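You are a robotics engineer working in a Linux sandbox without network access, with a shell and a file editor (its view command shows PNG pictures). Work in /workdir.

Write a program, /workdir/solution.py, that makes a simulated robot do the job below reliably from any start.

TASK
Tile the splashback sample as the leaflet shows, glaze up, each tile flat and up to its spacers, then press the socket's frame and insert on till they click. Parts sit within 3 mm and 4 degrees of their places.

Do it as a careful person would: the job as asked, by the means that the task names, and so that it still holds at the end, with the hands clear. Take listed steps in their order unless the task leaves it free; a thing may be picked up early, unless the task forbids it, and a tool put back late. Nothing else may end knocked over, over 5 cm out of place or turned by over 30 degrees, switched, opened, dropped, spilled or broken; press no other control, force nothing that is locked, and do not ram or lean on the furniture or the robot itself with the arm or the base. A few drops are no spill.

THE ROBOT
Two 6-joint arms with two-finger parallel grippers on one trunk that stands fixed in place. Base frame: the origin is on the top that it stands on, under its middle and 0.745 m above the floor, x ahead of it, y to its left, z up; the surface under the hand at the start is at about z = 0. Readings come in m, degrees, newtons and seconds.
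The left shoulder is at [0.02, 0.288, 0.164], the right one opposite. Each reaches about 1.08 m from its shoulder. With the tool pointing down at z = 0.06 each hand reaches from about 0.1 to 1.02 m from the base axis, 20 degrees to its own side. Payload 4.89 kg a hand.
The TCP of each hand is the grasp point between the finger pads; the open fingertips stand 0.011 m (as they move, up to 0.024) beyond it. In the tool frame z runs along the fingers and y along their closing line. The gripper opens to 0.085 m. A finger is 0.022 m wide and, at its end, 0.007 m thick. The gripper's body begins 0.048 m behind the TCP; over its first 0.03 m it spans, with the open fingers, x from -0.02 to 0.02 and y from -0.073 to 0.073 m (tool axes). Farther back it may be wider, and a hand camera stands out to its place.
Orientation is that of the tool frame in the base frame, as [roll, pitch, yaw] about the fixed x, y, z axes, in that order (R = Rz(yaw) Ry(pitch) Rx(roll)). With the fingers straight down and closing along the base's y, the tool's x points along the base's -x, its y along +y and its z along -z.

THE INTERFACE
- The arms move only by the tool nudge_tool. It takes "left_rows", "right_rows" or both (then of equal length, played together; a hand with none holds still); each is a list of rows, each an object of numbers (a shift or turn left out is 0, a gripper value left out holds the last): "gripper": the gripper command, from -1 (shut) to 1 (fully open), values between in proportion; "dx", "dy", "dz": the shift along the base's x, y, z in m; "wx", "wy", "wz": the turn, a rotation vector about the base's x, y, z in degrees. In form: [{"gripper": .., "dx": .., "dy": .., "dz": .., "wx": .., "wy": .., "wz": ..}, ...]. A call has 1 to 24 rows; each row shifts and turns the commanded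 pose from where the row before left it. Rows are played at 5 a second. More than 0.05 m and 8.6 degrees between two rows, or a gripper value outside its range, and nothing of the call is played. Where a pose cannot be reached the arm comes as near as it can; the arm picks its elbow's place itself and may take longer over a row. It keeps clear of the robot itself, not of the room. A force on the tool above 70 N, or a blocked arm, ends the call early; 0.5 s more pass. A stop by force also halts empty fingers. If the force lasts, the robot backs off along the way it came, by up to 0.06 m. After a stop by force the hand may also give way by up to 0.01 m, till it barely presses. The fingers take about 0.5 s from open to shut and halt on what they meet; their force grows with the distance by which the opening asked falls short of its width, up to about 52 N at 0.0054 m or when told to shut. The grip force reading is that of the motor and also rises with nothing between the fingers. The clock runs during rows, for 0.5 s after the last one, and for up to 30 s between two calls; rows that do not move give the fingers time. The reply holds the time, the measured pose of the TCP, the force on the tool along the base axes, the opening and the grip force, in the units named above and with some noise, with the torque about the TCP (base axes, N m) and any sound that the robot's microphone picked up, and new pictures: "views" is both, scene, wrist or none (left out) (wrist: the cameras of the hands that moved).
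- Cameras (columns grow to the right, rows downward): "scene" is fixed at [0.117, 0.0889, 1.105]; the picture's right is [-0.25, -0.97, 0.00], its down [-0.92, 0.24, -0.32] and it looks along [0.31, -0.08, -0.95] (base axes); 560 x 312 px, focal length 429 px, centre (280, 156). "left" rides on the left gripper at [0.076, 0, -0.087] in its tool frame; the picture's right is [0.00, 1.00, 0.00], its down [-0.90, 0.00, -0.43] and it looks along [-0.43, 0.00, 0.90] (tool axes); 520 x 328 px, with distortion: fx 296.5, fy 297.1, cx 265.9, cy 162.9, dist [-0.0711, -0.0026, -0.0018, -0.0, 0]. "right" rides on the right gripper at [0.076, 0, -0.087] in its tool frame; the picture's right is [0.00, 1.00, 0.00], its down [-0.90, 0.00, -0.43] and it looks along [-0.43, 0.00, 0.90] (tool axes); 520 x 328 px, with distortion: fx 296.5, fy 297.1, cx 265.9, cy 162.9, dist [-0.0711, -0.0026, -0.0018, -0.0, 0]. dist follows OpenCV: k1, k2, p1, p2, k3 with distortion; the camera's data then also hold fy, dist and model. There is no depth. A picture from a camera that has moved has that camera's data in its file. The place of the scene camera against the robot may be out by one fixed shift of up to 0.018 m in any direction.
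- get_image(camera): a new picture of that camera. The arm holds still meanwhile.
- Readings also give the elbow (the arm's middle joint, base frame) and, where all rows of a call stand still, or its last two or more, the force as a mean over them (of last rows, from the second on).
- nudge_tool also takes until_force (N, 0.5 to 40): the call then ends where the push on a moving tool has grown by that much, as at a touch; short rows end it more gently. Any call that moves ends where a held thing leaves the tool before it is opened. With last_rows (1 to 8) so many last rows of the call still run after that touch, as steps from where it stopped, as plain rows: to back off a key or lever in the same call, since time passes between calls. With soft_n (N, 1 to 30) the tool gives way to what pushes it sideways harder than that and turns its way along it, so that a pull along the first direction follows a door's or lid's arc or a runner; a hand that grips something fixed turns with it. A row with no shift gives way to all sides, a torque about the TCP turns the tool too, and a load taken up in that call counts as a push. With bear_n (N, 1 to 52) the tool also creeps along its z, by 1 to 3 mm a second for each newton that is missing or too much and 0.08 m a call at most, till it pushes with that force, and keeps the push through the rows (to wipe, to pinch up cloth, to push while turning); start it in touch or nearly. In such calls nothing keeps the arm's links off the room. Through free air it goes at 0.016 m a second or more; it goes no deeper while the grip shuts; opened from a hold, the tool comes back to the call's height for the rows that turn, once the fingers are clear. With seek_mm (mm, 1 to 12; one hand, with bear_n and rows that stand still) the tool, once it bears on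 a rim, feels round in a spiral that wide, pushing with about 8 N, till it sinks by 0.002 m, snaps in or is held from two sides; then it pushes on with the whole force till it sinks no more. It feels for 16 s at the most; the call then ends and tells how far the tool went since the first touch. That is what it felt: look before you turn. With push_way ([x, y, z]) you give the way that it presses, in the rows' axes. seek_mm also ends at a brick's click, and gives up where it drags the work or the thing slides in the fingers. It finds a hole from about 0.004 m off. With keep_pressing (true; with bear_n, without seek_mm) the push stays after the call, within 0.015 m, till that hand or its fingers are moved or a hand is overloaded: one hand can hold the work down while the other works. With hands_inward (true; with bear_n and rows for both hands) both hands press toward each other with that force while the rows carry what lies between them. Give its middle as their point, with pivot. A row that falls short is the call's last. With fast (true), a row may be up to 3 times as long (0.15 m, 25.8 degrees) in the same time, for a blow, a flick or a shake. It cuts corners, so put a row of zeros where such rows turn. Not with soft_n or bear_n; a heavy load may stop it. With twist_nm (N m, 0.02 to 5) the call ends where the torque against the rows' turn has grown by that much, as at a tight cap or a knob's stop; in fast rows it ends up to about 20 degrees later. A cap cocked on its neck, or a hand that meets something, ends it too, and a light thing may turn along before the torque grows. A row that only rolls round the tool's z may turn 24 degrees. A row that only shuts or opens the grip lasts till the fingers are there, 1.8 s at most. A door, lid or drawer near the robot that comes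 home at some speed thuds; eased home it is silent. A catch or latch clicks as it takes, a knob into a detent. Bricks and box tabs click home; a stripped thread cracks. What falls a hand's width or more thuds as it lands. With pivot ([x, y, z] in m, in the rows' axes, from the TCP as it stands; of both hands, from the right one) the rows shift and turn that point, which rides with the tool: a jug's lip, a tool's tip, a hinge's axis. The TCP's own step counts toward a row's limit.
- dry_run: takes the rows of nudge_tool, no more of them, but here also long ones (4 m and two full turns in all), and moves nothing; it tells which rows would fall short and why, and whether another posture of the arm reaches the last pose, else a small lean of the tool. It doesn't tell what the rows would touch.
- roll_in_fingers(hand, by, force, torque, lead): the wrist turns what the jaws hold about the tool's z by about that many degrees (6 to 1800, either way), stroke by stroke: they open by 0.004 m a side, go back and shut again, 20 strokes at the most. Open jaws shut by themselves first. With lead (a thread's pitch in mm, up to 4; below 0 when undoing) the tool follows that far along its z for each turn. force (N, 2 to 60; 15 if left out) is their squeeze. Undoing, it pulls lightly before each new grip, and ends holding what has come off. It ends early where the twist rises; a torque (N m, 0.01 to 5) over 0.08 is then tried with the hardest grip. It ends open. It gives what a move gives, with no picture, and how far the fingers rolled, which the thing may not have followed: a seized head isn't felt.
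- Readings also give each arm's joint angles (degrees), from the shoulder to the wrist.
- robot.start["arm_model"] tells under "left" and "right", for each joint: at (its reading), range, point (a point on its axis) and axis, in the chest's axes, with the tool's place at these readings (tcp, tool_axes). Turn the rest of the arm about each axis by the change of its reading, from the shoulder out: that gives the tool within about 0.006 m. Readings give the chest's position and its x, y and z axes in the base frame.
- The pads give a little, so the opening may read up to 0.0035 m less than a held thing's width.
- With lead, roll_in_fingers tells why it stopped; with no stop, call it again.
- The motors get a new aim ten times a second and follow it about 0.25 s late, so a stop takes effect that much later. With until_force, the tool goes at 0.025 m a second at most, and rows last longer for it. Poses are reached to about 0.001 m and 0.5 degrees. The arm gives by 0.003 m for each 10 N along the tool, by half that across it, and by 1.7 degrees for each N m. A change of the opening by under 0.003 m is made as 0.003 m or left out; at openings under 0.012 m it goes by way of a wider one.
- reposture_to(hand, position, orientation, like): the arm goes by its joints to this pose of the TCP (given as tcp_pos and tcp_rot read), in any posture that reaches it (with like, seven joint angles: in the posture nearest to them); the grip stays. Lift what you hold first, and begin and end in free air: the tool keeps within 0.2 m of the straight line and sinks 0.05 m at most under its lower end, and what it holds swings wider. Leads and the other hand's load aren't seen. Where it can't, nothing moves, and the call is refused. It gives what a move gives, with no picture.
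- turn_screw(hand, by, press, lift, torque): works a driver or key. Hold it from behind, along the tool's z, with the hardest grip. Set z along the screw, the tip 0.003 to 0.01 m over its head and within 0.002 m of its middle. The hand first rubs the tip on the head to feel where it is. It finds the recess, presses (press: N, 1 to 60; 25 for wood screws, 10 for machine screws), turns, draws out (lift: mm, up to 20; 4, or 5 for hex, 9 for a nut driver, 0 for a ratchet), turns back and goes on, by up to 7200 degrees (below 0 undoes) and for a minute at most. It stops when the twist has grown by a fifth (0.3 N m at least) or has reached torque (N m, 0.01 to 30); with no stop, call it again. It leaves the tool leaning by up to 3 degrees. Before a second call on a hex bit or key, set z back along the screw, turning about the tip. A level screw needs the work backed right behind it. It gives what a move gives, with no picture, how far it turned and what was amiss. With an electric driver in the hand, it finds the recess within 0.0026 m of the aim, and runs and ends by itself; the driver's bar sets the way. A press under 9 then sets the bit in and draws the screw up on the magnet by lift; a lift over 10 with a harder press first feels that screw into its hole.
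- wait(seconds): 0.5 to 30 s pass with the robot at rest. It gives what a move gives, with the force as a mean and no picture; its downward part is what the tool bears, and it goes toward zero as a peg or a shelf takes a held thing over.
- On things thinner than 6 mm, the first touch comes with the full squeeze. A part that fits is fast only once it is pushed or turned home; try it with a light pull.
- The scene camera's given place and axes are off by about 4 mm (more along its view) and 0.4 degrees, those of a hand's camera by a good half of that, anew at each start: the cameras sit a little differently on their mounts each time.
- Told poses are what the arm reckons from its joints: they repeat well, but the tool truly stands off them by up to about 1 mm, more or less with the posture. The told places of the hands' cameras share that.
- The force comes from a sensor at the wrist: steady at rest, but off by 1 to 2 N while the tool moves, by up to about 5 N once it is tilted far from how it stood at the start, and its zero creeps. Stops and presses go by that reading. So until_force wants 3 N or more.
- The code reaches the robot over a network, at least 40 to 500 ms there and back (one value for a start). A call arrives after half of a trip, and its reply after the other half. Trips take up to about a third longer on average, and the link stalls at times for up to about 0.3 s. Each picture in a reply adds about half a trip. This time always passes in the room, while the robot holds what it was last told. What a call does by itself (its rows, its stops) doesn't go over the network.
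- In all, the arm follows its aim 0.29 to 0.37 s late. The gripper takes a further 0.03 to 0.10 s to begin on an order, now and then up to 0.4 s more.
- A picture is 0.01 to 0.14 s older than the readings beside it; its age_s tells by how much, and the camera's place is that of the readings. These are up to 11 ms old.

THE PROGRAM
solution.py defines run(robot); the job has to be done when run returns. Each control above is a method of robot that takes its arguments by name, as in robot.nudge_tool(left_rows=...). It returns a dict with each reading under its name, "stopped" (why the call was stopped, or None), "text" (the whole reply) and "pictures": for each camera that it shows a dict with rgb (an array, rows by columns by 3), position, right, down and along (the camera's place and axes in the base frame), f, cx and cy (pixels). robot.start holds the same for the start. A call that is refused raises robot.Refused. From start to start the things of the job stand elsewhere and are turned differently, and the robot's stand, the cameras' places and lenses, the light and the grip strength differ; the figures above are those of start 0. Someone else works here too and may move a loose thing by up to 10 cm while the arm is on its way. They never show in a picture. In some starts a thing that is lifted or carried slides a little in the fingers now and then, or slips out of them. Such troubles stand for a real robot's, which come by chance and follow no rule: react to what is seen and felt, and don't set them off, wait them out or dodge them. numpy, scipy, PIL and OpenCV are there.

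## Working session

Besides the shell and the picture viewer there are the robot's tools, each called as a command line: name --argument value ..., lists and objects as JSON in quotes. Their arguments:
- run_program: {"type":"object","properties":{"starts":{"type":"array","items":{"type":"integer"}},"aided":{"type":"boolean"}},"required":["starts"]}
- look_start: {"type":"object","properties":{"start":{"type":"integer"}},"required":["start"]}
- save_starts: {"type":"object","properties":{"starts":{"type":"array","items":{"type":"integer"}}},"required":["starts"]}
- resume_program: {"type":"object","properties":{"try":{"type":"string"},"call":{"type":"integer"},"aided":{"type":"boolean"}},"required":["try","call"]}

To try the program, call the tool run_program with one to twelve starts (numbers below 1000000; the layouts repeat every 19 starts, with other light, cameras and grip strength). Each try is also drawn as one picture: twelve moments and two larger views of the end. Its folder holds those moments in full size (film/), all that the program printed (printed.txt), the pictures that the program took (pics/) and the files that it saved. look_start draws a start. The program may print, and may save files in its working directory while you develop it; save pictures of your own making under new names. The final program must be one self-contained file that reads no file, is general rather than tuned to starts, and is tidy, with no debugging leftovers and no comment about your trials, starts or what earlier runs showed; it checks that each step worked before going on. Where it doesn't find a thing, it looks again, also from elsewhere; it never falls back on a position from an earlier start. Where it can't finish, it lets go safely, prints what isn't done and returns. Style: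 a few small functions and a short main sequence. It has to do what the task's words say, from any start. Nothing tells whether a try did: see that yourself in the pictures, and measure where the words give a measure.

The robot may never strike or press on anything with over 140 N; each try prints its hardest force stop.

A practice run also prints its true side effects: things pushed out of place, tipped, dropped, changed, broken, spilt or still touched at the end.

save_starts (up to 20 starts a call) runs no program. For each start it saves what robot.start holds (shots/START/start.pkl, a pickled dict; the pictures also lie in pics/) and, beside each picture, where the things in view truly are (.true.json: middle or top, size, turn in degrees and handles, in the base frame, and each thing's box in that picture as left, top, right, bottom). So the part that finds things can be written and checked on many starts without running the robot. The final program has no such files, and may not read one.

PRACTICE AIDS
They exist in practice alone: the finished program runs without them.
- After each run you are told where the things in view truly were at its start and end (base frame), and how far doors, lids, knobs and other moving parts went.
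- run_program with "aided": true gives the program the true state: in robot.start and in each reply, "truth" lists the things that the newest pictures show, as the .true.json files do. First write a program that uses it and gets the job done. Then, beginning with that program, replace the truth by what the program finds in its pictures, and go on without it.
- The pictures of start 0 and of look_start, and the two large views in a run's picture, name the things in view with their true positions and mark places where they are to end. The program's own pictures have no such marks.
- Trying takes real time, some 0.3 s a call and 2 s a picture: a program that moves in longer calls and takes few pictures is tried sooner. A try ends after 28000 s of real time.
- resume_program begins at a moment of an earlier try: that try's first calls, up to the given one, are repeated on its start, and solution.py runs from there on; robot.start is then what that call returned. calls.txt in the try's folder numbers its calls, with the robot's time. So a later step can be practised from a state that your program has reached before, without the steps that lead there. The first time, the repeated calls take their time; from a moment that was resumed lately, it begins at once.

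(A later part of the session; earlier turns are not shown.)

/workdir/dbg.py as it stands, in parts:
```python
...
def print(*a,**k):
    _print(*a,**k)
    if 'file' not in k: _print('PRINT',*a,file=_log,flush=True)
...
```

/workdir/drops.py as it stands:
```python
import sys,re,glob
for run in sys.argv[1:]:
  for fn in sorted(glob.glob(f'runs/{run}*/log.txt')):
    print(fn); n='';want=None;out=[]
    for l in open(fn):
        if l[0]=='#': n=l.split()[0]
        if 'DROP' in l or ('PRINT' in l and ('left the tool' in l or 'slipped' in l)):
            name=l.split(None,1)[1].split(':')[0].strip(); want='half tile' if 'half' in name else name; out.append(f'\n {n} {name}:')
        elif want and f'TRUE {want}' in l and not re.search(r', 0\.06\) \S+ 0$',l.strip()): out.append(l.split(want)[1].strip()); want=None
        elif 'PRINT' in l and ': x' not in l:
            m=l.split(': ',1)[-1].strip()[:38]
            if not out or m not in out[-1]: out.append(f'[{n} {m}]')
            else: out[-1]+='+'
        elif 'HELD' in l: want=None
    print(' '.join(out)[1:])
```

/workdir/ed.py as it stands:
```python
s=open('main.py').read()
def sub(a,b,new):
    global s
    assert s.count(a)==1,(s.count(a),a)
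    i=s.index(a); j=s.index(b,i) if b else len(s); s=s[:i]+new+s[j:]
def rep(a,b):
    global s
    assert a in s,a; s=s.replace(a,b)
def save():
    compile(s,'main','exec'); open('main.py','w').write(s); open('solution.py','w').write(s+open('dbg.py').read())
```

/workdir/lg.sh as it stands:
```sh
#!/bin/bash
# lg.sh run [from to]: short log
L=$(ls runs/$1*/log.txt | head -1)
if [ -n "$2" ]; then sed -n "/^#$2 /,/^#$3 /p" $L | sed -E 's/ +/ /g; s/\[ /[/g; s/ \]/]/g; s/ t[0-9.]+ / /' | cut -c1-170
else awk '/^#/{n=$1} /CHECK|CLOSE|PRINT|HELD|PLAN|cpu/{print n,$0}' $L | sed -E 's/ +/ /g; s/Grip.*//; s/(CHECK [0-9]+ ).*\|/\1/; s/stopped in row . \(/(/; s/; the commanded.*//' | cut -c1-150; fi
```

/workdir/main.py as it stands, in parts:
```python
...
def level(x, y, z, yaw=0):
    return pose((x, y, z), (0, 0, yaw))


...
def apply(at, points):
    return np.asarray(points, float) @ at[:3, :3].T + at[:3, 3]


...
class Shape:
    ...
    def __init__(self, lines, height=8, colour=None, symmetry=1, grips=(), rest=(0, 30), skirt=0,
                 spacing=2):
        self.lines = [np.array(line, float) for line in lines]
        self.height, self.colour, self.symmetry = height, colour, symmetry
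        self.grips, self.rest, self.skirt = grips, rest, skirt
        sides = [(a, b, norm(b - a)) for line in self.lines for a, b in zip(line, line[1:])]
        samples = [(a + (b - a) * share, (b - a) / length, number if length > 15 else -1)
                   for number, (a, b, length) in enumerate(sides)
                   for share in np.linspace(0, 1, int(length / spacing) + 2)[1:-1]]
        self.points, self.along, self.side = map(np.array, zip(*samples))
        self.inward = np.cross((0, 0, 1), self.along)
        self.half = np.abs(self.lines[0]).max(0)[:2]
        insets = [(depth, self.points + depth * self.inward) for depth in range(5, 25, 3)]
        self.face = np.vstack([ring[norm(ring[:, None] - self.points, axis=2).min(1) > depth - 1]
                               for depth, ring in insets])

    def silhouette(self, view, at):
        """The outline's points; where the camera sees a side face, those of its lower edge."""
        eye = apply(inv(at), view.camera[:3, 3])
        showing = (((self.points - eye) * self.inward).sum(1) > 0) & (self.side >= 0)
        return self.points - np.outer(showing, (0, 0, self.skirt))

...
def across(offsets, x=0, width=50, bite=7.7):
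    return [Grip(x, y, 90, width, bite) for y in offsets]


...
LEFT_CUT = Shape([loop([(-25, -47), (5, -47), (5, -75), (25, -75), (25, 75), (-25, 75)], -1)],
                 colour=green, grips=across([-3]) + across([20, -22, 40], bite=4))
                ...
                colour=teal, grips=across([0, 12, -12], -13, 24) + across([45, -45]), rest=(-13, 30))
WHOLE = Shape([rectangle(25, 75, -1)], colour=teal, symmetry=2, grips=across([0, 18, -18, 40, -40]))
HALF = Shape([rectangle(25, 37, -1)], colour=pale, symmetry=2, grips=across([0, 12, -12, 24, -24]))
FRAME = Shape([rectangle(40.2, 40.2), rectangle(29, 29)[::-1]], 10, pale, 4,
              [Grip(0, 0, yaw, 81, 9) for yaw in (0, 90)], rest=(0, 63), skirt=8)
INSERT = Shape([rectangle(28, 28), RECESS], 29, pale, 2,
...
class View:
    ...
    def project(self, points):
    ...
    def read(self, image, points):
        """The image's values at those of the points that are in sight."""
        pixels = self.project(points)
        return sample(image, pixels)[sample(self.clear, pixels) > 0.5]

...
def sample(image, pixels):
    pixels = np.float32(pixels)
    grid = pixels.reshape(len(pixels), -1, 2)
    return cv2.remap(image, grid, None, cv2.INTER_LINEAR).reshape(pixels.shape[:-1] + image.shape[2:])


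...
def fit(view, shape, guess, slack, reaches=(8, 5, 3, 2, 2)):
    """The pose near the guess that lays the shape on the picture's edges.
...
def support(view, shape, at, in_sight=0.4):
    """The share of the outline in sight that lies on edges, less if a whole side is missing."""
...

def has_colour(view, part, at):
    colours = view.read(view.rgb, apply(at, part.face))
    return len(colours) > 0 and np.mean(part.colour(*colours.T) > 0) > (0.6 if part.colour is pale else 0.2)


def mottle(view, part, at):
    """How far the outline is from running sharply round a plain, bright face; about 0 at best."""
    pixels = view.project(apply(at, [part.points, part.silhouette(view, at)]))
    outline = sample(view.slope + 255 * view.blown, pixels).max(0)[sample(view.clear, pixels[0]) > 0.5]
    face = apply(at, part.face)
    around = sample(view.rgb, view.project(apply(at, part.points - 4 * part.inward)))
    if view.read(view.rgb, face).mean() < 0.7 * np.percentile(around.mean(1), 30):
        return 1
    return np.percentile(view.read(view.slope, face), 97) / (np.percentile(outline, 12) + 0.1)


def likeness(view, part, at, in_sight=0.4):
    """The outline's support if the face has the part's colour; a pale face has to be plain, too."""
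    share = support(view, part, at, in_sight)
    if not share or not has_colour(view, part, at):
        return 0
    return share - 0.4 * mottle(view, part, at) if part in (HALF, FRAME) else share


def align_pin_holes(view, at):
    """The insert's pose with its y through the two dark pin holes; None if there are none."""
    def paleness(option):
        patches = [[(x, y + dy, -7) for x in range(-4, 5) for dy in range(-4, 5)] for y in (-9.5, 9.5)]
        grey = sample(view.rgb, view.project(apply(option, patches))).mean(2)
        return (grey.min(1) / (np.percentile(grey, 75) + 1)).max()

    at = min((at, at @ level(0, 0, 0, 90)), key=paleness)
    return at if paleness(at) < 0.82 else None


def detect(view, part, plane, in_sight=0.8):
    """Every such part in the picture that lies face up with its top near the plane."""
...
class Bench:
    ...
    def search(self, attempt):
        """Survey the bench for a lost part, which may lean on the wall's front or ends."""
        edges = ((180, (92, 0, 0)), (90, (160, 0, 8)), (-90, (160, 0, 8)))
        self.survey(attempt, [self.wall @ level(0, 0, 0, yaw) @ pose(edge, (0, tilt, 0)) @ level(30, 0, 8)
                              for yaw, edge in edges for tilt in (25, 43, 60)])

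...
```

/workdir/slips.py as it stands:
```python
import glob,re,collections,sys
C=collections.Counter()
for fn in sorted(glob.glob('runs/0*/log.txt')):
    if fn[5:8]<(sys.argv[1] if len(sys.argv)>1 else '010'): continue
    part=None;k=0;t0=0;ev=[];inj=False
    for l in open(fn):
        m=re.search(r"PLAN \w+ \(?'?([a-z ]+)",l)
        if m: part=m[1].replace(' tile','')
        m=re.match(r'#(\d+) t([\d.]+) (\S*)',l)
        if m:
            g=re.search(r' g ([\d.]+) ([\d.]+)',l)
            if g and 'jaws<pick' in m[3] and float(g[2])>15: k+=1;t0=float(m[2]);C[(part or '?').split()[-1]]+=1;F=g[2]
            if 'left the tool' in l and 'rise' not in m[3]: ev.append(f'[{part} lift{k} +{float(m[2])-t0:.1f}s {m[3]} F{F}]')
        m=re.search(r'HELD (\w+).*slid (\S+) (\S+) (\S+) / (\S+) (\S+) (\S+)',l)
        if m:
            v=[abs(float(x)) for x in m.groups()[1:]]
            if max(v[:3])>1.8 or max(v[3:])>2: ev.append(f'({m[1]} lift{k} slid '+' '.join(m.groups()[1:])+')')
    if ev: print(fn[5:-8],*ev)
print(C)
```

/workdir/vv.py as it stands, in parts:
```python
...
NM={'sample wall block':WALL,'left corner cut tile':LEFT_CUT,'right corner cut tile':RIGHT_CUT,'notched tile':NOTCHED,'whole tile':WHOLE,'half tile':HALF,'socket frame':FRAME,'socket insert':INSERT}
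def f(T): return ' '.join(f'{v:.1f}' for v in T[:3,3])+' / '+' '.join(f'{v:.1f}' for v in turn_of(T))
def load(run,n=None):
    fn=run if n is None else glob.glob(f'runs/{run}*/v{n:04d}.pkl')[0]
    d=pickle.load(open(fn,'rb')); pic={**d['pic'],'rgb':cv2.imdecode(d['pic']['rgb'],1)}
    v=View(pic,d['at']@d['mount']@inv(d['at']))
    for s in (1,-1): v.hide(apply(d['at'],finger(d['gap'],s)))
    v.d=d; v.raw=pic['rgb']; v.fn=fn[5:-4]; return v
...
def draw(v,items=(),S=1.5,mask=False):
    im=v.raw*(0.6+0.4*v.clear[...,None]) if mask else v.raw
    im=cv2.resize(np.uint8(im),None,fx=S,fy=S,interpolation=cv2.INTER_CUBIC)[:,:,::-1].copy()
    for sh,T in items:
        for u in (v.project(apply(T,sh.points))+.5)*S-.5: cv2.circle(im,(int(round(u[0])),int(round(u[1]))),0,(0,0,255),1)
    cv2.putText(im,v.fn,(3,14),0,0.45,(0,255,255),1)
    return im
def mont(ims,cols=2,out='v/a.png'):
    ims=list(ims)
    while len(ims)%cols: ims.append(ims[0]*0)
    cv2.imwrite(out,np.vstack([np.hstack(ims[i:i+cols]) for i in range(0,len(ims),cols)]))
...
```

```bash
cd /workdir && export OMP_NUM_THREADS=1 && cat > t2.py <<'EOF'
from vv import *
import re
for r in ('020_start0','020_start3','020_start55'):
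    txt=open(f'runs/{r}/log.txt').read(); n=int(re.search(r"PLAN right \('right corner.*?#(\d+) get_image",txt,re.S)[1]); v=load(r,n)
    print(r,n,[(k,round(o.score,2),f(o.at)) for k in ('whole tile','notched tile') for o in detect(v,NM[k],level(0,0,22))])
EOF
python3 t2.py; python3 - <<'EOF'
from ed import *
sub("def has_colour(","def align_pin_holes",'''def has_colour(view, part, at):
    """Whether the face has the part's colour; a pale face is not darker than all round it."""
    colours = view.read(view.rgb, apply(at, part.face))
    matching = part.colour(*colours.T) > 0
    if part.colour is not pale:
        return matching.sum() > 0.2 * len(colours)
    around = sample(view.rgb, view.project(apply(at, part.points - 4 * part.inward)))
    bright = colours.mean(1) > 0.7 * np.percentile(around.mean(1), 30)
    return (matching & bright).sum() > 0.6 * len(colours)


def mottle(view, part, at):
    """The sharpest edges on the face against the faintest ones on the outline."""
    pixels = view.project(apply(at, [part.points, part.silhouette(view, at)]))
    outline = sample(view.slope + 255 * view.blown, pixels).max(0)[sample(view.clear, pixels[0]) > 0.5]
    face = view.read(view.slope, apply(at, part.face))
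    return np.percentile(face, 97) / (np.percentile(outline, 12) + 0.1)


def likeness(view, part, at, in_sight=0.4):
    """The outline's support if the face has the part's colour, less if it ought to be plainer."""
    share = support(view, part, at, in_sight)
    return share - part.plain * mottle(view, part, at) if share and has_colour(view, part, at) else 0


''')
rep("""                 spacing=2):""","""                 plain=0, spacing=2):""")
rep("self.grips, self.rest, self.skirt = grips, rest, skirt","self.grips, self.rest, self.skirt, self.plain = grips, rest, skirt, plain")
rep("colour=teal, symmetry=2, grips=across([0, 18","colour=teal, symmetry=2, plain=0.1,\n              grips=across([0, 18")
rep("colour=pale, symmetry=2, grips=across([0, 12","colour=pale, symmetry=2, plain=0.4,\n             grips=across([0, 12")
rep("rest=(0, 63), skirt=8)","rest=(0, 63), skirt=8, plain=0.4)")
save()
EOF
python3 t2.py; python3 st4.py; python3 drops.py 020; python3 slips.py 020
```

```text
020_start0 88 [('whole tile', np.float64(0.76), '390.8 -244.5 24.3 / -0.0 0.0 -0.1')]
020_start3 87 [('whole tile', np.float64(0.76), '370.2 -280.8 25.0 / -0.0 0.0 0.5')]
020_start55 88 [('whole tile', np.float64(0.76), '390.4 -195.6 24.7 / -0.0 0.0 0.2')]
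020_start0 88 []
020_start3 87 []
020_start55 88 []
half tile T 378 [-3.79 -1.02  0.69  0.88  0.98] F pass 34 old 504 [0.89 0.85 0.84 0.82 0.81 0.8  0.79 0.74]
whole tile T 89 [0.87 0.91 0.91 0.92 0.98] F pass 6 old 50 [0.8  0.75 0.65 0.62 0.61 0.59 0.58 0.58]
right corner cut tile T 111 [0.76 0.82 0.84 0.93 1.  ] F pass 71 old 52 [0.94 0.93 0.92 0.92 0.91 0.9  0.89 0.83]
notched tile T 122 [0.75 0.76 0.81 0.85 0.98] F pass 0 old 0 []
socket insert T 131 [0.78 0.83 0.88 0.97 1.  ] F pass 21 old 3 [0.83 0.8  0.77 0.76 0.75 0.  ]
left corner cut tile T 100 [0.79 0.85 0.92 0.95 1.  ] F pass 59 old 52 [1.   0.94 0.92 0.92 0.91 0.9  0.89 0.82]
socket frame T 71 [-2.07 -0.21  0.81  0.92  0.97] F pass 3 old 5 [ 0.9   0.15  0.01  0.   -0.   -0.09 -0.16 -0.24]
('find_near', 'FRAME', np.True_) 45 [0.79 0.8  0.84 0.85 0.86 0.87 0.89]
('find_near', 'HALF', False) 95 [0.65 0.64 0.64 0.62 0.62 0.61 0.61]
('find_near', 'HALF', np.True_) 585 [-1.38  0.86  0.86  0.86  0.86  0.86  0.86]
('pick', 'FRAME', np.True_) 18 [0.89 0.9  0.9  0.9  0.91 0.91 0.92]
('pick', 'HALF', np.True_) 88 [0.37 0.84 0.86 0.86 0.89 0.91 0.91]
('pick', 'INSERT', np.True_) 18 [0.96 0.97 0.98 0.99 0.99 1.   1.  ]
('pick', 'LEFT_CUT', np.True_) 27 [0.87 0.9  0.95 0.99 0.99 0.99 0.99]
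('pick', 'NOTCHED', np.True_) 36 [0.71 0.71 0.71 0.74 0.8  0.8  0.81]
('pick', 'RIGHT_CUT', np.True_) 27 [0.89 0.98 0.98 0.98 0.98 0.99 0.99]
('pick', 'WHOLE', np.True_) 23 [0.75 0.87 0.93 0.93 0.93 0.94 0.94]
runs/020_start0/log.txt
#120 it is not to be seen] 
 #287 front left half tile: (0.308, 0.42, 0.02) -91.0 0 
 #323 front left half tile: (0.313, 0.421, 0.02) -92.0 0 [#430 it is no longer where it was seen] [#574 PRINT The sample is tiled and the sock]
runs/020_start3/log.txt
#126 it is not to be seen] 
 #287 front left half tile: (0.284, 0.382, 0.02) -90.0 0 [#515 PRINT The sample is tiled and the sock]
runs/020_start40/log.txt
#123 it is not to be seen] 
 #315 front left half tile: (0.291, 0.205, 0.017) -86.0 10 
 #451 front right half tile: [#560 PRINT The sample is tiled and the sock]
runs/020_start42/log.txt
#440 PRINT The sample is tiled and the sock]
runs/020_start51/log.txt
#117 it is not to be seen] 
 #255 back left half tile: (0.362, 0.224, 0.085) -90.0 0 
 #337 back right half tile: (0.431, -0.082, 0.037) -90.0 42 [#520 PRINT The sample is tiled and the sock]
runs/020_start55/log.txt
#119 it is not to be seen] [#486 PRINT The sample is tiled and the sock]
020_start0 (RIGHT_CUT lift2 slid 0.4 -0.0 -2.7 2.2 0.0 -0.1) (NOTCHED lift3 slid 0.3 -0.4 -4.9 0.0 0.0 -0.2) (WHOLE lift4 slid 0.3 -0.5 -6.4 0.0 0.0 -0.0) [front left half lift6 +2.9s go<pick F51.1] [front left half lift7 +2.9s go<pick F51.1] (HALF lift10 slid -0.3 -2.5 -0.9 2.5 -0.0 0.2)
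020_start3 (RIGHT_CUT lift2 slid -0.1 -0.6 -2.6 0.0 0.0 -0.3) [front left half lift6 +2.9s go<pick F50.7] (HALF lift8 slid 0.3 0.6 -4.6 -0.0 -0.0 -0.1)
020_start40 (RIGHT_CUT lift2 slid 0.2 -0.2 -2.8 0.0 -0.0 -0.0) (HALF lift5 slid -0.2 1.0 -3.4 -0.0 0.0 0.5) [front left half lift6 +5.3s go<lay F51.2] [front right half lift9 +13.1s settle<lower<lay F51.0] (INSERT lift11 slid 0.1 -0.4 -6.2 0.0 -0.0 0.0)
020_start51 (HALF lift5 slid -0.1 -1.4 -4.2 0.0 -0.0 -0.2) [back left half lift5 +13.9s feel<lower<lay F47.1] [back right half lift7 +6.9s go<lay F47.3]
Counter({'half': 29, 'cut': 12, 'notched': 6, 'whole': 6, 'frame': 6, 'insert': 6})
```

```bash
cd /workdir && cp main.py main_020.py && cat main.py dbg.py > solution.py
```

```text
(no output)
```

run_program --starts '[100,101,102,103,104,105,106,107]'

```text
start 100: the program ran to its end; ended at 1033 s after 556 calls; force stops 0; side effects: none; picture: runs/021_start100/film.png
truly, at the start (base frame, m): sample wall block middle [0.378, 0.06, 0.04], turned -90.0 degrees; left corner cut tile middle [0.425, 0.365, 0.02], turned -90.0 degrees; right corner cut tile middle [0.425, -0.245, 0.02], turned -90.0 degrees; whole tile middle [0.34, 0.365, 0.02], turned -90.0 degrees; notched tile middle [0.34, -0.245, 0.02], turned -90.0 degrees; half tile middle [0.255, 0.42, 0.02], turned -90.0 degrees; half tile middle [0.255, 0.31, 0.02], turned -90.0 degrees; half tile middle [0.255, -0.19, 0.02], turned -90.0 degrees; half tile middle [0.255, -0.3, 0.02], turned -90.0 degrees; socket frame middle [0.156, 0.069, 0.011], turned 42.0 degrees; socket insert middle [0.142, -0.134, 0.015], turned 53.0 degrees; splashback leaflet middle [0.604, -0.003, 0.133], turned -93.0 degrees; tiling kit board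 middle [0.335, 0.06, 0.016], turned -90.0 degrees
truly, at the end (base frame, m): sample wall block middle [0.378, 0.06, 0.04], turned -90.0 degrees; left corner cut tile middle [0.378, 0.137, 0.06], turned -90.0 degrees; right corner cut tile middle [0.378, -0.016, 0.06], turned -90.0 degrees; whole tile middle [0.431, 0.06, 0.06], turned -90.0 degrees; notched tile middle [0.326, 0.061, 0.06], turned -90.0 degrees; half tile middle [0.326, 0.175, 0.06], turned -90.0 degrees; half tile middle [0.431, 0.175, 0.06], turned -90.0 degrees; half tile middle [0.431, -0.054, 0.06], turned -90.0 degrees; half tile middle [0.326, -0.055, 0.06], turned -90.0 degrees; socket frame middle [0.354, 0.06, 0.069], turned 90.0 degrees; socket insert middle [0.354, 0.06, 0.063], turned 90.0 degrees; tiling kit board middle [0.335, 0.06, 0.016], turned -90.0 degrees; splashback leaflet middle [0.604, -0.003, 0.133], turned -93.0 degrees
left corner cut tile: it is not to be seen
left corner cut tile: it is not to be seen
socket frame: it is no longer where it was seen
The sample is tiled and the socket is on.

start 101: the program ran to its end; ended at 1158 s after 565 calls; force stops 0; side effects: none; picture: runs/021_start101/film.png
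truly, at the start (base frame, m): sample wall block middle [0.403, -0.048, 0.04], turned -91.0 degrees; left corner cut tile middle [0.455, 0.256, 0.02], turned -91.0 degrees; right corner cut tile middle [0.445, -0.353, 0.02], turned -91.0 degrees; whole tile middle [0.37, 0.258, 0.02], turned -91.0 degrees; notched tile middle [0.36, -0.352, 0.02], turned -91.0 degrees; half tile middle [0.286, 0.314, 0.02], turned -91.0 degrees; half tile middle [0.284, 0.204, 0.02], turned -91.0 degrees; half tile middle [0.276, -0.296, 0.02], turned -91.0 degrees; half tile middle [0.274, -0.406, 0.02], turned -91.0 degrees; socket frame middle [0.19, 0.279, 0.012], turned 158.0 degrees; socket insert middle [0.18, -0.263, 0.02], turned -61.0 degrees; splashback leaflet middle [0.64, -0.038, 0.133], turned -90.0 degrees; tiling kit board middle [0.36, -0.047, 0.016], turned -91.0 degrees
truly, at the end (base frame, m): sample wall block middle [0.403, -0.048, 0.04], turned -91.0 degrees; left corner cut tile middle [0.405, 0.028, 0.06], turned -91.0 degrees; right corner cut tile middle [0.402, -0.125, 0.06], turned -90.0 degrees; whole tile middle [0.456, -0.049, 0.06], turned -91.0 degrees; notched tile middle [0.35, -0.047, 0.06], turned -91.0 degrees; half tile middle [0.353, 0.069, 0.06], turned -91.0 degrees; half tile middle [0.457, 0.066, 0.06], turned -91.0 degrees; half tile middle [0.454, -0.164, 0.06], turned -91.0 degrees; half tile middle [0.349, -0.161, 0.06], turned -91.0 degrees; socket frame middle [0.379, -0.047, 0.069], turned 89.0 degrees; socket insert middle [0.379, -0.047, 0.063], turned -91.0 degrees; tiling kit board middle [0.36, -0.047, 0.016], turned -91.0 degrees; splashback leaflet middle [0.64, -0.038, 0.133], turned -90.0 degrees
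left corner cut tile: it is not to be seen
back left half tile: stopped in row 7 (left hand): the held thing left the tool; the commanded pose is now the measured one
The sample is tiled and the socket is on.

start 102: the program ran to its end; ended at 578 s after 282 calls; force stops 0; side effects: none; picture: runs/021_start102/film.png
truly, at the start (base frame, m): sample wall block middle [0.428, 0.06, 0.04], turned -90.0 degrees; left corner cut tile middle [0.475, 0.365, 0.02], turned -90.0 degrees; right corner cut tile middle [0.475, -0.245, 0.02], turned -90.0 degrees; whole tile middle [0.39, 0.365, 0.02], turned -90.0 degrees; notched tile middle [0.39, -0.245, 0.02], turned -90.0 degrees; half tile middle [0.305, 0.42, 0.02], turned -90.0 degrees; half tile middle [0.305, 0.31, 0.02], turned -90.0 degrees; half tile middle [0.305, -0.19, 0.02], turned -90.0 degrees; half tile middle [0.305, -0.3, 0.02], turned -90.0 degrees; socket frame middle [0.219, 0.134, 0.012], turned 12.0 degrees; socket insert middle [0.182, -0.048, 0.015], turned -46.0 degrees; splashback leaflet middle [0.648, 0.067, 0.133], turned -89.0 degrees; tiling kit board middle [0.385, 0.06, 0.016], turned -90.0 degrees
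truly, at the end (base frame, m): sample wall block middle [0.429, 0.06, 0.04], turned -90.0 degrees; left corner cut tile middle [0.429, 0.137, 0.06], turned -90.0 degrees; right corner cut tile middle [0.429, -0.016, 0.06], turned -90.0 degrees; whole tile middle [0.39, 0.365, 0.02], turned -90.0 degrees; notched tile middle [0.362, 0.055, 0.06], turned -76.0 degrees; half tile middle [0.305, 0.42, 0.02], turned -90.0 degrees; half tile middle [0.305, 0.31, 0.02], turned -90.0 degrees; half tile middle [0.306, -0.19, 0.02], turned -90.0 degrees; half tile middle [0.306, -0.3, 0.02], turned -90.0 degrees; socket frame middle [0.218, 0.134, 0.012], turned 12.0 degrees; socket insert middle [0.182, -0.048, 0.015], turned -46.0 degrees; tiling kit board middle [0.385, 0.06, 0.016], turned -90.0 degrees; splashback leaflet middle [0.648, 0.067, 0.133], turned -89.0 degrees
notched tile: stopped in row 9 (right hand): the held thing left the tool; the commanded pose is now the measured one
Stopped: gave up on the notched tile
Not done: notched tile, whole tile, back left half tile, front left half tile, back right half tile, front right half tile, socket frame, socket insert

start 103: the program ran to its end; ended at 915 s after 480 calls; force stops 0; side effects: none; picture: runs/021_start103/film.png
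truly, at the start (base frame, m): sample wall block middle [0.378, 0.01, 0.04], turned -90.0 degrees; left corner cut tile middle [0.425, 0.315, 0.02], turned -90.0 degrees; right corner cut tile middle [0.425, -0.295, 0.02], turned -90.0 degrees; whole tile middle [0.34, 0.315, 0.02], turned -90.0 degrees; notched tile middle [0.34, -0.295, 0.02], turned -90.0 degrees; half tile middle [0.255, 0.37, 0.02], turned -90.0 degrees; half tile middle [0.255, 0.26, 0.02], turned -90.0 degrees; half tile middle [0.255, -0.24, 0.02], turned -90.0 degrees; half tile middle [0.255, -0.35, 0.02], turned -90.0 degrees; socket frame middle [0.1, 0.176, 0.005], turned 79.0 degrees; socket insert middle [0.154, -0.077, 0.019], turned 97.0 degrees; splashback leaflet middle [0.6, -0.02, 0.133], turned -90.0 degrees; tiling kit board middle [0.335, 0.01, 0.016], turned -90.0 degrees
truly, at the end (base frame, m): sample wall block middle [0.378, 0.01, 0.04], turned -90.0 degrees; left corner cut tile middle [0.378, 0.087, 0.06], turned -90.0 degrees; right corner cut tile middle [0.378, -0.066, 0.06], turned -90.0 degrees; whole tile middle [0.431, 0.01, 0.06], turned -90.0 degrees; notched tile middle [0.325, 0.011, 0.06], turned -91.0 degrees; half tile middle [0.326, 0.124, 0.06], turned -90.0 degrees; half tile middle [0.431, 0.125, 0.06], turned -90.0 degrees; half tile middle [0.431, -0.104, 0.06], turned -90.0 degrees; half tile middle [0.326, -0.104, 0.06], turned -90.0 degrees; socket frame middle [0.354, 0.01, 0.069], turned -180.0 degrees; socket insert middle [0.354, 0.01, 0.063], turned 90.0 degrees; tiling kit board middle [0.335, 0.01, 0.016], turned -90.0 degrees; splashback leaflet middle [0.6, -0.02, 0.133], turned -90.0 degrees
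The sample is tiled and the socket is on.

start 104: the program ran to its end; ended at 880 s after 539 calls; force stops 0; side effects: none; picture: runs/021_start104/film.png
truly, at the start (base frame, m): sample wall block middle [0.428, 0.06, 0.04], turned -90.0 degrees; left corner cut tile middle [0.475, 0.365, 0.02], turned -90.0 degrees; right corner cut tile middle [0.475, -0.245, 0.02], turned -90.0 degrees; whole tile middle [0.39, 0.365, 0.02], turned -90.0 degrees; notched tile middle [0.39, -0.245, 0.02], turned -90.0 degrees; half tile middle [0.305, 0.42, 0.02], turned -90.0 degrees; half tile middle [0.305, 0.31, 0.02], turned -90.0 degrees; half tile middle [0.305, -0.19, 0.02], turned -90.0 degrees; half tile middle [0.305, -0.3, 0.02], turned -90.0 degrees; socket frame middle [0.208, 0.068, 0.011], turned 119.0 degrees; socket insert middle [0.27, -0.098, 0.024], turned 78.0 degrees; splashback leaflet middle [0.659, 0.036, 0.133], turned -89.0 degrees; tiling kit board middle [0.385, 0.06, 0.016], turned -90.0 degrees
truly, at the end (base frame, m): sample wall block middle [0.428, 0.06, 0.04], turned -90.0 degrees; left corner cut tile middle [0.429, 0.137, 0.06], turned -90.0 degrees; right corner cut tile middle [0.428, -0.017, 0.06], turned -90.0 degrees; whole tile middle [0.481, 0.06, 0.06], turned -90.0 degrees; notched tile middle [0.376, 0.061, 0.06], turned -90.0 degrees; half tile middle [0.376, 0.173, 0.06], turned -90.0 degrees; half tile middle [0.48, 0.174, 0.06], turned -90.0 degrees; half tile middle [0.481, -0.055, 0.06], turned -90.0 degrees; half tile middle [0.376, -0.055, 0.06], turned -90.0 degrees; socket frame middle [0.404, 0.06, 0.069], turned 90.0 degrees; socket insert middle [0.404, 0.06, 0.063], turned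 90.0 degrees; tiling kit board middle [0.385, 0.06, 0.016], turned -90.0 degrees; splashback leaflet middle [0.659, 0.036, 0.133], turned -89.0 degrees
front left half tile: stopped in row 4 (right hand): the held thing left the tool; the commanded pose is now the measured one
front right half tile: it is no longer where it was seen
socket insert: the fingers do not find it
socket insert: it is not to be seen
The sample is tiled and the socket is on.

start 105: the program ran to its end; ended at 883 s after 518 calls; force stops 0; side effects: none; picture: runs/021_start105/film.png
truly, at the start (base frame, m): sample wall block middle [0.412, 0.043, 0.04], turned -91.0 degrees; left corner cut tile middle [0.466, 0.347, 0.02], turned -91.0 degrees; right corner cut tile middle [0.452, -0.263, 0.02], turned -91.0 degrees; whole tile middle [0.381, 0.349, 0.02], turned -91.0 degrees; notched tile middle [0.367, -0.261, 0.02], turned -91.0 degrees; half tile middle [0.297, 0.406, 0.02], turned -91.0 degrees; half tile middle [0.294, 0.296, 0.02], turned -91.0 degrees; half tile middle [0.283, -0.204, 0.02], turned -91.0 degrees; half tile middle [0.281, -0.314, 0.02], turned -91.0 degrees; socket frame middle [0.228, 0.129, 0.014], turned -118.0 degrees; socket insert middle [0.183, -0.156, 0.019], turned 18.0 degrees; splashback leaflet middle [0.653, 0.017, 0.133], turned -90.0 degrees; tiling kit board middle [0.369, 0.044, 0.016], turned -91.0 degrees
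truly, at the end (base frame, m): sample wall block middle [0.412, 0.044, 0.04], turned -91.0 degrees; left corner cut tile middle [0.413, 0.12, 0.06], turned -91.0 degrees; right corner cut tile middle [0.41, -0.033, 0.06], turned -91.0 degrees; whole tile middle [0.464, 0.042, 0.06], turned -91.0 degrees; notched tile middle [0.358, 0.044, 0.06], turned -91.0 degrees; half tile middle [0.362, 0.16, 0.06], turned -91.0 degrees; half tile middle [0.467, 0.157, 0.06], turned -91.0 degrees; half tile middle [0.462, -0.073, 0.06], turned -91.0 degrees; half tile middle [0.357, -0.069, 0.06], turned -91.0 degrees; socket frame middle [0.388, 0.044, 0.069], turned 179.0 degrees; socket insert middle [0.388, 0.044, 0.063], turned -91.0 degrees; tiling kit board middle [0.369, 0.044, 0.016], turned -91.0 degrees; splashback leaflet middle [0.653, 0.017, 0.133], turned -90.0 degrees
socket insert: the fingers did not get round it
The sample is tiled and the socket is on.

start 106: the program ran to its end; ended at 983 s after 512 calls; force stops 0; side effects: none; picture: runs/021_start106/film.png
truly, at the start (base frame, m): sample wall block middle [0.378, 0.01, 0.04], turned -90.0 degrees; left corner cut tile middle [0.425, 0.315, 0.02], turned -90.0 degrees; right corner cut tile middle [0.425, -0.295, 0.02], turned -90.0 degrees; whole tile middle [0.34, 0.315, 0.02], turned -90.0 degrees; notched tile middle [0.34, -0.295, 0.02], turned -90.0 degrees; half tile middle [0.255, 0.37, 0.02], turned -90.0 degrees; half tile middle [0.255, 0.26, 0.02], turned -90.0 degrees; half tile middle [0.255, -0.24, 0.02], turned -90.0 degrees; half tile middle [0.255, -0.35, 0.02], turned -90.0 degrees; socket frame middle [0.156, 0.143, 0.011], turned -131.0 degrees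; socket insert middle [0.175, -0.104, 0.023], turned -115.0 degrees
truly, at the end (base frame, m): sample wall block middle [0.378, 0.01, 0.04], turned -90.0 degrees; left corner cut tile middle [0.378, 0.086, 0.06], turned -90.0 degrees; right corner cut tile middle [0.379, -0.066, 0.06], turned -90.0 degrees; whole tile middle [0.431, 0.011, 0.06], turned -90.0 degrees; notched tile middle [0.326, 0.01, 0.06], turned -90.0 degrees; half tile middle [0.326, 0.125, 0.06], turned -90.0 degrees; half tile middle [0.431, 0.125, 0.06], turned -90.0 degrees; half tile middle [0.431, -0.105, 0.06], turned -90.0 degrees; half tile middle [0.326, -0.104, 0.06], turned -90.0 degrees; socket frame middle [0.354, 0.01, 0.069], turned 180.0 degrees; socket insert middle [0.354, 0.01, 0.063], turned -90.0 degrees; tiling kit board middle [0.335, 0.01, 0.016], turned -90.0 degrees; splashback leaflet middle [0.607, 0.037, 0.133], turned -91.0 degrees
left corner cut tile: it is not to be seen
The sample is tiled and the socket is on.

start 107: the program ran to its end; ended at 931 s after 508 calls; force stops 0; side effects: none; picture: runs/021_start107/film.png
truly, at the start (base frame, m): sample wall block middle [0.378, 0.06, 0.04], turned -90.0 degrees; left corner cut tile middle [0.425, 0.365, 0.02], turned -90.0 degrees; right corner cut tile middle [0.425, -0.245, 0.02], turned -90.0 degrees; whole tile middle [0.34, 0.365, 0.02], turned -90.0 degrees; notched tile middle [0.34, -0.245, 0.02], turned -90.0 degrees; half tile middle [0.255, 0.42, 0.02], turned -90.0 degrees; half tile middle [0.255, 0.31, 0.02], turned -90.0 degrees; half tile middle [0.255, -0.19, 0.02], turned -90.0 degrees; half tile middle [0.255, -0.3, 0.02], turned -90.0 degrees;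 socket frame middle [0.228, 0.21, 0.014], turned 87.0 degrees; socket insert middle [0.162, -0.09, 0.02], turned 110.0 degrees; splashback leaflet middle [0.608, 0.03, 0.133], turned -91.0 degrees; tiling kit board middle [0.335, 0.06, 0.016], turned -90.0 degrees
truly, at the end (base frame, m): sample wall block middle [0.379, 0.061, 0.04], turned -90.0 degrees; left corner cut tile middle [0.378, 0.137, 0.06], turned -90.0 degrees; right corner cut tile middle [0.378, -0.016, 0.06], turned -89.0 degrees; whole tile middle [0.431, 0.06, 0.06], turned -90.0 degrees; notched tile middle [0.326, 0.06, 0.06], turned -89.0 degrees; half tile middle [0.326, 0.175, 0.06], turned -90.0 degrees; half tile middle [0.431, 0.176, 0.06], turned -91.0 degrees; half tile middle [0.431, -0.054, 0.06], turned -90.0 degrees; half tile middle [0.326, -0.052, 0.06], turned -90.0 degrees; socket frame middle [0.354, 0.061, 0.069], turned 180.0 degrees; socket insert middle [0.354, 0.061, 0.063], turned 91.0 degrees; tiling kit board middle [0.335, 0.06, 0.016], turned -90.0 degrees; splashback leaflet middle [0.608, 0.03, 0.133], turned -91.0 degrees
socket frame: it is no longer where it was seen
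The sample is tiled and the socket is on.
```

```bash
cd /workdir && n=$(./lg.sh 021_start102 | grep -m1 "left the tool" | sed -E 's/^#([0-9]+).*/\1/'); ./lg.sh 021_start102 $n $((n+24)) | grep -vE "see |inspect|settle<rest" | cut -c1-150; ./lg.sh 021_start102 | grep CLOSE | cut -c1-70; for s in 100 101 106; do ./lg.sh 021_start$s | head -5; grep -m2 "LOOSE.*CUT" runs/021_start$s/log.txt; done
```

```text
#134 go<lay r9 [349.3 60.6 105.3] [-179.8 -0.4 -89.7] F [0.8 -0.6 0.2] g 15.1 0.2 STOP row 9 (right hand): the held thing left the tool; the commanded
PRINT notched tile: stopped in row 9 (right hand): the held thing left the tool; the commanded pose is now the measured one
#135 jaws<let_go r2 [349.2 60.6 105.3] [-179.9 -0.2 -89.7] F [0.6 -0.7 0.2] g 20.1 0.1 
#136 rise<let_go r6 [348.6 60.3 219.8] [-179.9 -0.2 -89.7] F [0.2 -0.7 0.] g 20.1 0.1 
 CHECK 2 0: 0.1 0.6 -0.2 / -0.1 -0.0 -0.5 | 1: -0.5 -0.2 -0.0 / -0.0 0.0 0.0 | 2: -21.0 -6.2 0.0 / 0.2 0.0 15.3
#142 jaws<rest_on<drag<slide_home r2 [412.9 89.7 130.5] [180. 0.1 -90.1] F [0.4 -0.4 0.4] g 30.4 0.1 
#143 go<rest_on<drag<slide_home r11 [342.5 51.3 130.1] [-180. 0.1 -164.7] F [1.4 -0.5 -0.1] g 30.4 0.1 
#146 feel<rest_on<drag r15 {'until_force': 4} [340.9 50.6 87.4] [-180. 0. -164.7] F [0. -0.8 1.] g 30.4 0.0 STOP row 13 (right hand): touch th 
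#147 rub<drag<slide_home r20 {'bear_n': 6} [349.1 60. 87.5] [-180. -0.1 -179.9] F [-1.9 -1.4 6.1] g 30.4 0.1 
#148 rub<drag<slide_home r16 {'bear_n': 6} [362.2 60.1 87.3] [-180. -0.1 180.] F [-3.5 -0.1 6.3] g 30.4 0.2 
#149 rub<drag<slide_home r5 {'bear_n': 6} [363. 60.4 87.2] [-180. -0.2 180.] F [-3.1 -1.4 6.9] g 30.4 0.8 
#150 rise<drag<slide_home r2 [363.1 60.4 105.6] [-180. 0. -179.9] F [0.3 -0.7 0.1] g 30.4 0.0 
 CHECK 2 0: 0.1 0.4 -0.2 / -0.1 0.0 -0.4 | 1: -0.4 -0.2 -0.1 / -0.0 0.0 0.0 | 2: -14.1 -4.9 0.0 / 0.2 0.0 13.2
#156 go<is_off r5 [375.4 92.4 143.1] [-179.7 -24.7 -90.3] F [1.4 -1.1 1.4] g 85.2 0.0 
#157 get_image look<is_off
 CLOSE notched tile -14.5 -4.9 0.5 / 0.1 0.0 13.0
#158 jaws<rest_on<drag<slide_home r2 [375.4 92.4 143.1] [-179.8 -24.7 -90.3] F [1.2 -1.1 1.] g 30.4 0.1 
#157 CLOSE notched tile -14.5 -4.9 0.5 / 0.1 0.0 13.0
#172 CLOSE notched tile -14.5 -5.1 0.6 / 0.1 0.0 13.1
#188 CLOSE notched tile -14.4 -5.2 0.5 / 0.1 0.0 13.2
#203 CLOSE notched tile -14.2 -5.2 0.4 / 0.1 0.0 13.4
#218 CLOSE notched tile -14.1 -5.2 0.5 / 0.1 0.0 13.4
#233 CLOSE notched tile -14.2 -5.2 0.5 / 0.1 0.0 13.4
#250 CLOSE notched tile -14.1 -5.3 0.4 / 0.1 0.0 13.5
#265 CLOSE notched tile -14.1 -5.3 0.5 / 0.2 0.0 13.6
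#280 CLOSE notched tile -14.1 -5.3 0.5 / 0.1 0.0 13.6
#39 CHECK 0 0: unseen
#40 PLAN left ('left corner cut tile', 0, 0) 0.4 15.4 59 at 425.4 365.7 25.2 / 0.0 -0.0 0.1
#44 PLAN left ('left corner cut tile', 0, 0) 0.4 18.8 59 at 340.4 364.9 23.9 / 0.0 0.0 -0.1
#47 PRINT left corner cut tile: it is not to be seen
#54 CHECK 0 0: unseen
  LOOSE LEFT_CUT 0.86 425.4 365.7 25.2 / 0.0 -0.0 0.1
  LOOSE RIGHT_CUT 0.86 425.5 -244.3 24.7 / 0.0 -0.0 -0.0
#39 CHECK 0 0: unseen
#40 PLAN left ('left corner cut tile', 0, 0) 0.5 12.9 59 at 453.7 256.4 23.5 / 0.0 0.0 -1.1
#44 PLAN left ('left corner cut tile', 0, 0) 0.5 20.6 59 at 369.9 258.2 24.8 / 0.0 0.0 -1.3
#47 PRINT left corner cut tile: it is not to be seen
#54 CHECK 0 0: unseen
  LOOSE LEFT_CUT 0.86 453.7 256.4 23.5 / 0.0 0.0 -1.1
  LOOSE RIGHT_CUT 0.85 443.0 -353.7 23.3 / 0.0 -0.0 -1.1
#39 CHECK 0 0: unseen
#40 PLAN left ('left corner cut tile', 0, 0) 0.4 13.3 59 at 425.8 316.7 23.8 / 0.0 0.0 0.2
#44 PLAN left ('left corner cut tile', 0, 0) 0.4 19.2 59 at 339.9 315.2 23.4 / 0.0 0.0 0.2
#47 PRINT left corner cut tile: it is not to be seen
#54 CHECK 0 0: unseen
  LOOSE LEFT_CUT 0.86 425.8 316.7 23.8 / 0.0 0.0 0.2
  LOOSE RIGHT_CUT 0.86 427.2 -294.3 23.6 / 0.0 -0.0 0.2
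```

```bash
cd /workdir && export OMP_NUM_THREADS=1 && cat > t3.py <<'EOF'
from vv import *
L=[]
for r,T in (('021_start100',level(425,365,24)),('021_start101',level(455,256,24,-1)),('021_start106',level(425,315,24))):
    v=load(r,43); at=fit(v,LEFT_CUT,T,(3,3,3,.1,.1,2))
    print(r,support(v,LEFT_CUT,at),(sample(v.clear,v.project(apply(at,LEFT_CUT.points)))>.5).mean(),has_colour(v,LEFT_CUT,at),[(k,round(o.score,2),f(o.at)) for k in ('whole tile','left corner cut tile') for o in detect(v,NM[k],level(0,0,22))])
    print(np.median(v.read(v.rgb,apply(at,LEFT_CUT.face)),0),np.median(v.read(v.rgb,apply(level(-85,0,0)@at,WHOLE.face)),0))
    L.append(draw(v,[(LEFT_CUT,at)],0.9,True))
mont(L,3)
EOF
python3 t3.py; for s in 104 105; do ./lg.sh 021_start$s | sed -n "/socket insert/,\$p"; done; grep -h "CHECK 7\|CLOSE" runs/021_start107/log.txt | cut -c1-420;  ./lg.sh 021_start107 | grep -A4 "front right"
```

```text
021_start100 0.9728459282414988 1.0 True [('whole tile', np.float64(0.87), '340.6 365.0 24.4 / 0.0 0.0 -0.0'), ('left corner cut tile', np.float64(0.91), '425.3 364.9 24.0 / 0.0 -0.0 0.1'), ('left corner cut tile', np.float64(0.93), '340.4 364.9 23.9 / 0.0 0.0 -0.1')]
[107.  152.5 105.9] [111.2 158.7 165.3]
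021_start101 0.9902389747500419 1.0 True [('whole tile', np.float64(0.87), '370.1 258.2 25.2 / 0.0 0.0 -1.3'), ('left corner cut tile', np.float64(0.93), '454.7 256.4 24.2 / -0.0 0.0 -1.2'), ('left corner cut tile', np.float64(0.93), '369.9 258.2 24.9 / 0.0 0.0 -1.3')]
[ 99.2 140.4 100.2] [ 86.5 129.7 140.6]
021_start106 0.9911972322389484 1.0 True [('whole tile', np.float64(0.87), '339.9 315.2 23.5 / 0.0 0.0 0.2'), ('left corner cut tile', np.float64(0.93), '424.8 315.4 23.6 / -0.0 -0.0 0.3'), ('left corner cut tile', np.float64(0.93), '339.9 315.2 23.4 / 0.0 0.0 0.2')]
[ 96.7 135.9  94.5] [ 97.2 135.7 142.2]
#464 PLAN right ('socket insert', 0, 0) 0.3 18.4 65 at 270.6 -98.4 39.8 / 0.0 -0.0 168.0
#478 HELD INSERT -25.4 -0.7 59.9 / 0.5 -0.5 -179.7 slid 0.1 0.3 0.7 / -0.0 -0.0 -0.0
#489 PRINT socket insert: the fingers do not find it
#496 CHECK 9  9: 0.3 0.5 -0.2 / -0.1 -0.0 -0.5
#512 PRINT socket insert: it is not to be seen
#519 CHECK 9  9: 0.4 0.8 -0.3 / -0.1 0.0 0.0
#537 CHECK 9  9: 0.1 -0.1 -0.3 / -0.3 -0.0 0.5
#539 PRINT The sample is tiled and the socket is on.
#539 cpu 105.297199827
#432 PLAN right ('socket insert', 0, 0) 0.8 42.0 65 at 181.5 -157.3 35.6 / 12.2 -8.6 -71.9
#436 PLAN right ('socket insert', 0, 0) 0.8 36.5 65 at 180.5 -156.4 32.4 / -10.8 -13.1 106.9
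#445 PRINT socket insert: the fingers did not get round it
#452 CHECK 9  9: unseen
#469 PLAN right ('socket insert', 1, 0) 3.2 47.5 65 at 181.9 -157.4 36.6 / 11.5 -8.6 -72.2
#473 PLAN right ('socket insert', 1, 0) 3.2 39.4 65 at 179.7 -156.7 32.2 / 11.5 -7.4 -71.8
#491 HELD INSERT -23.4 0.3 61.4 / 0.2 0.0 179.7 slid 0.2 -0.1 0.7 / 0.0 -0.0 -0.1
#516 CHECK 9  9: -0.1 -0.0 -0.2 / -0.1 -0.0 0.2
#518 PRINT The sample is tiled and the socket is on.
#518 cpu 70.228135291
  CLOSE back left half tile -0.7 1.3 -0.5 / 0.0 -0.0 -0.4
  CHECK 7 0: -0.2 0.4 -0.2 / 0.0 0.0 -0.3 | 1: -0.1 -0.1 -0.2 / 0.1 -0.0 0.8 | 2: -0.1 -0.1 0.1 / -0.2 -0.0 0.9 | 3: -0.2 -0.5 -0.4 / -0.1 0.6 -0.2 | 4: -0.2 1.2 -0.3 / -0.0 0.1 -0.6 | 5: 0.6 -0.6 -0.5 / -0.0 -0.2 -0.1 | 6: -0.5 -0.5 -0.3 / 0.4 0.2 -0.0 | 7: unseen
  CHECK 7 0: -0.2 0.2 -0.1 / 0.1 0.0 -0.2 | 1: -0.1 -0.3 -0.2 / 0.2 0.0 0.7 | 2: -0.1 -0.9 -0.1 / 0.2 0.0 0.8 | 3: -0.2 -0.4 -0.4 / -0.2 0.5 -0.2 | 4: -0.3 1.2 -0.3 / -0.0 0.1 -0.6 | 5: 0.6 -0.2 -0.5 / -0.0 -0.2 -0.4 | 6: -0.5 -0.5 -0.3 / 0.5 0.2 0.3 | 7: 0.8 0.8 -0.3 / 0.4 -0.1 0.1
#347 PLAN left ('front right half tile', 0, 0) 0.4 14.9 59 at 254.1 -299.6 22.9 / 0.0 0.0 0.2
#362 HELD HALF -65.4 -114.9 37.4 / 0.1 0.2 -0.4 slid 0.0 -0.2 0.9 / 0.0 0.0 -0.1
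#380 CHECK 7  7: 0.8 0.8 -0.3 / 0.4 -0.1 0.1
#381 PLAN left ('socket frame', 0, 0) 1.0 7.7 85.3 at 226.8 211.4 16.1 / -0.0 0.0 -3.0
#388 PRINT socket frame: it is no longer where it was seen
```

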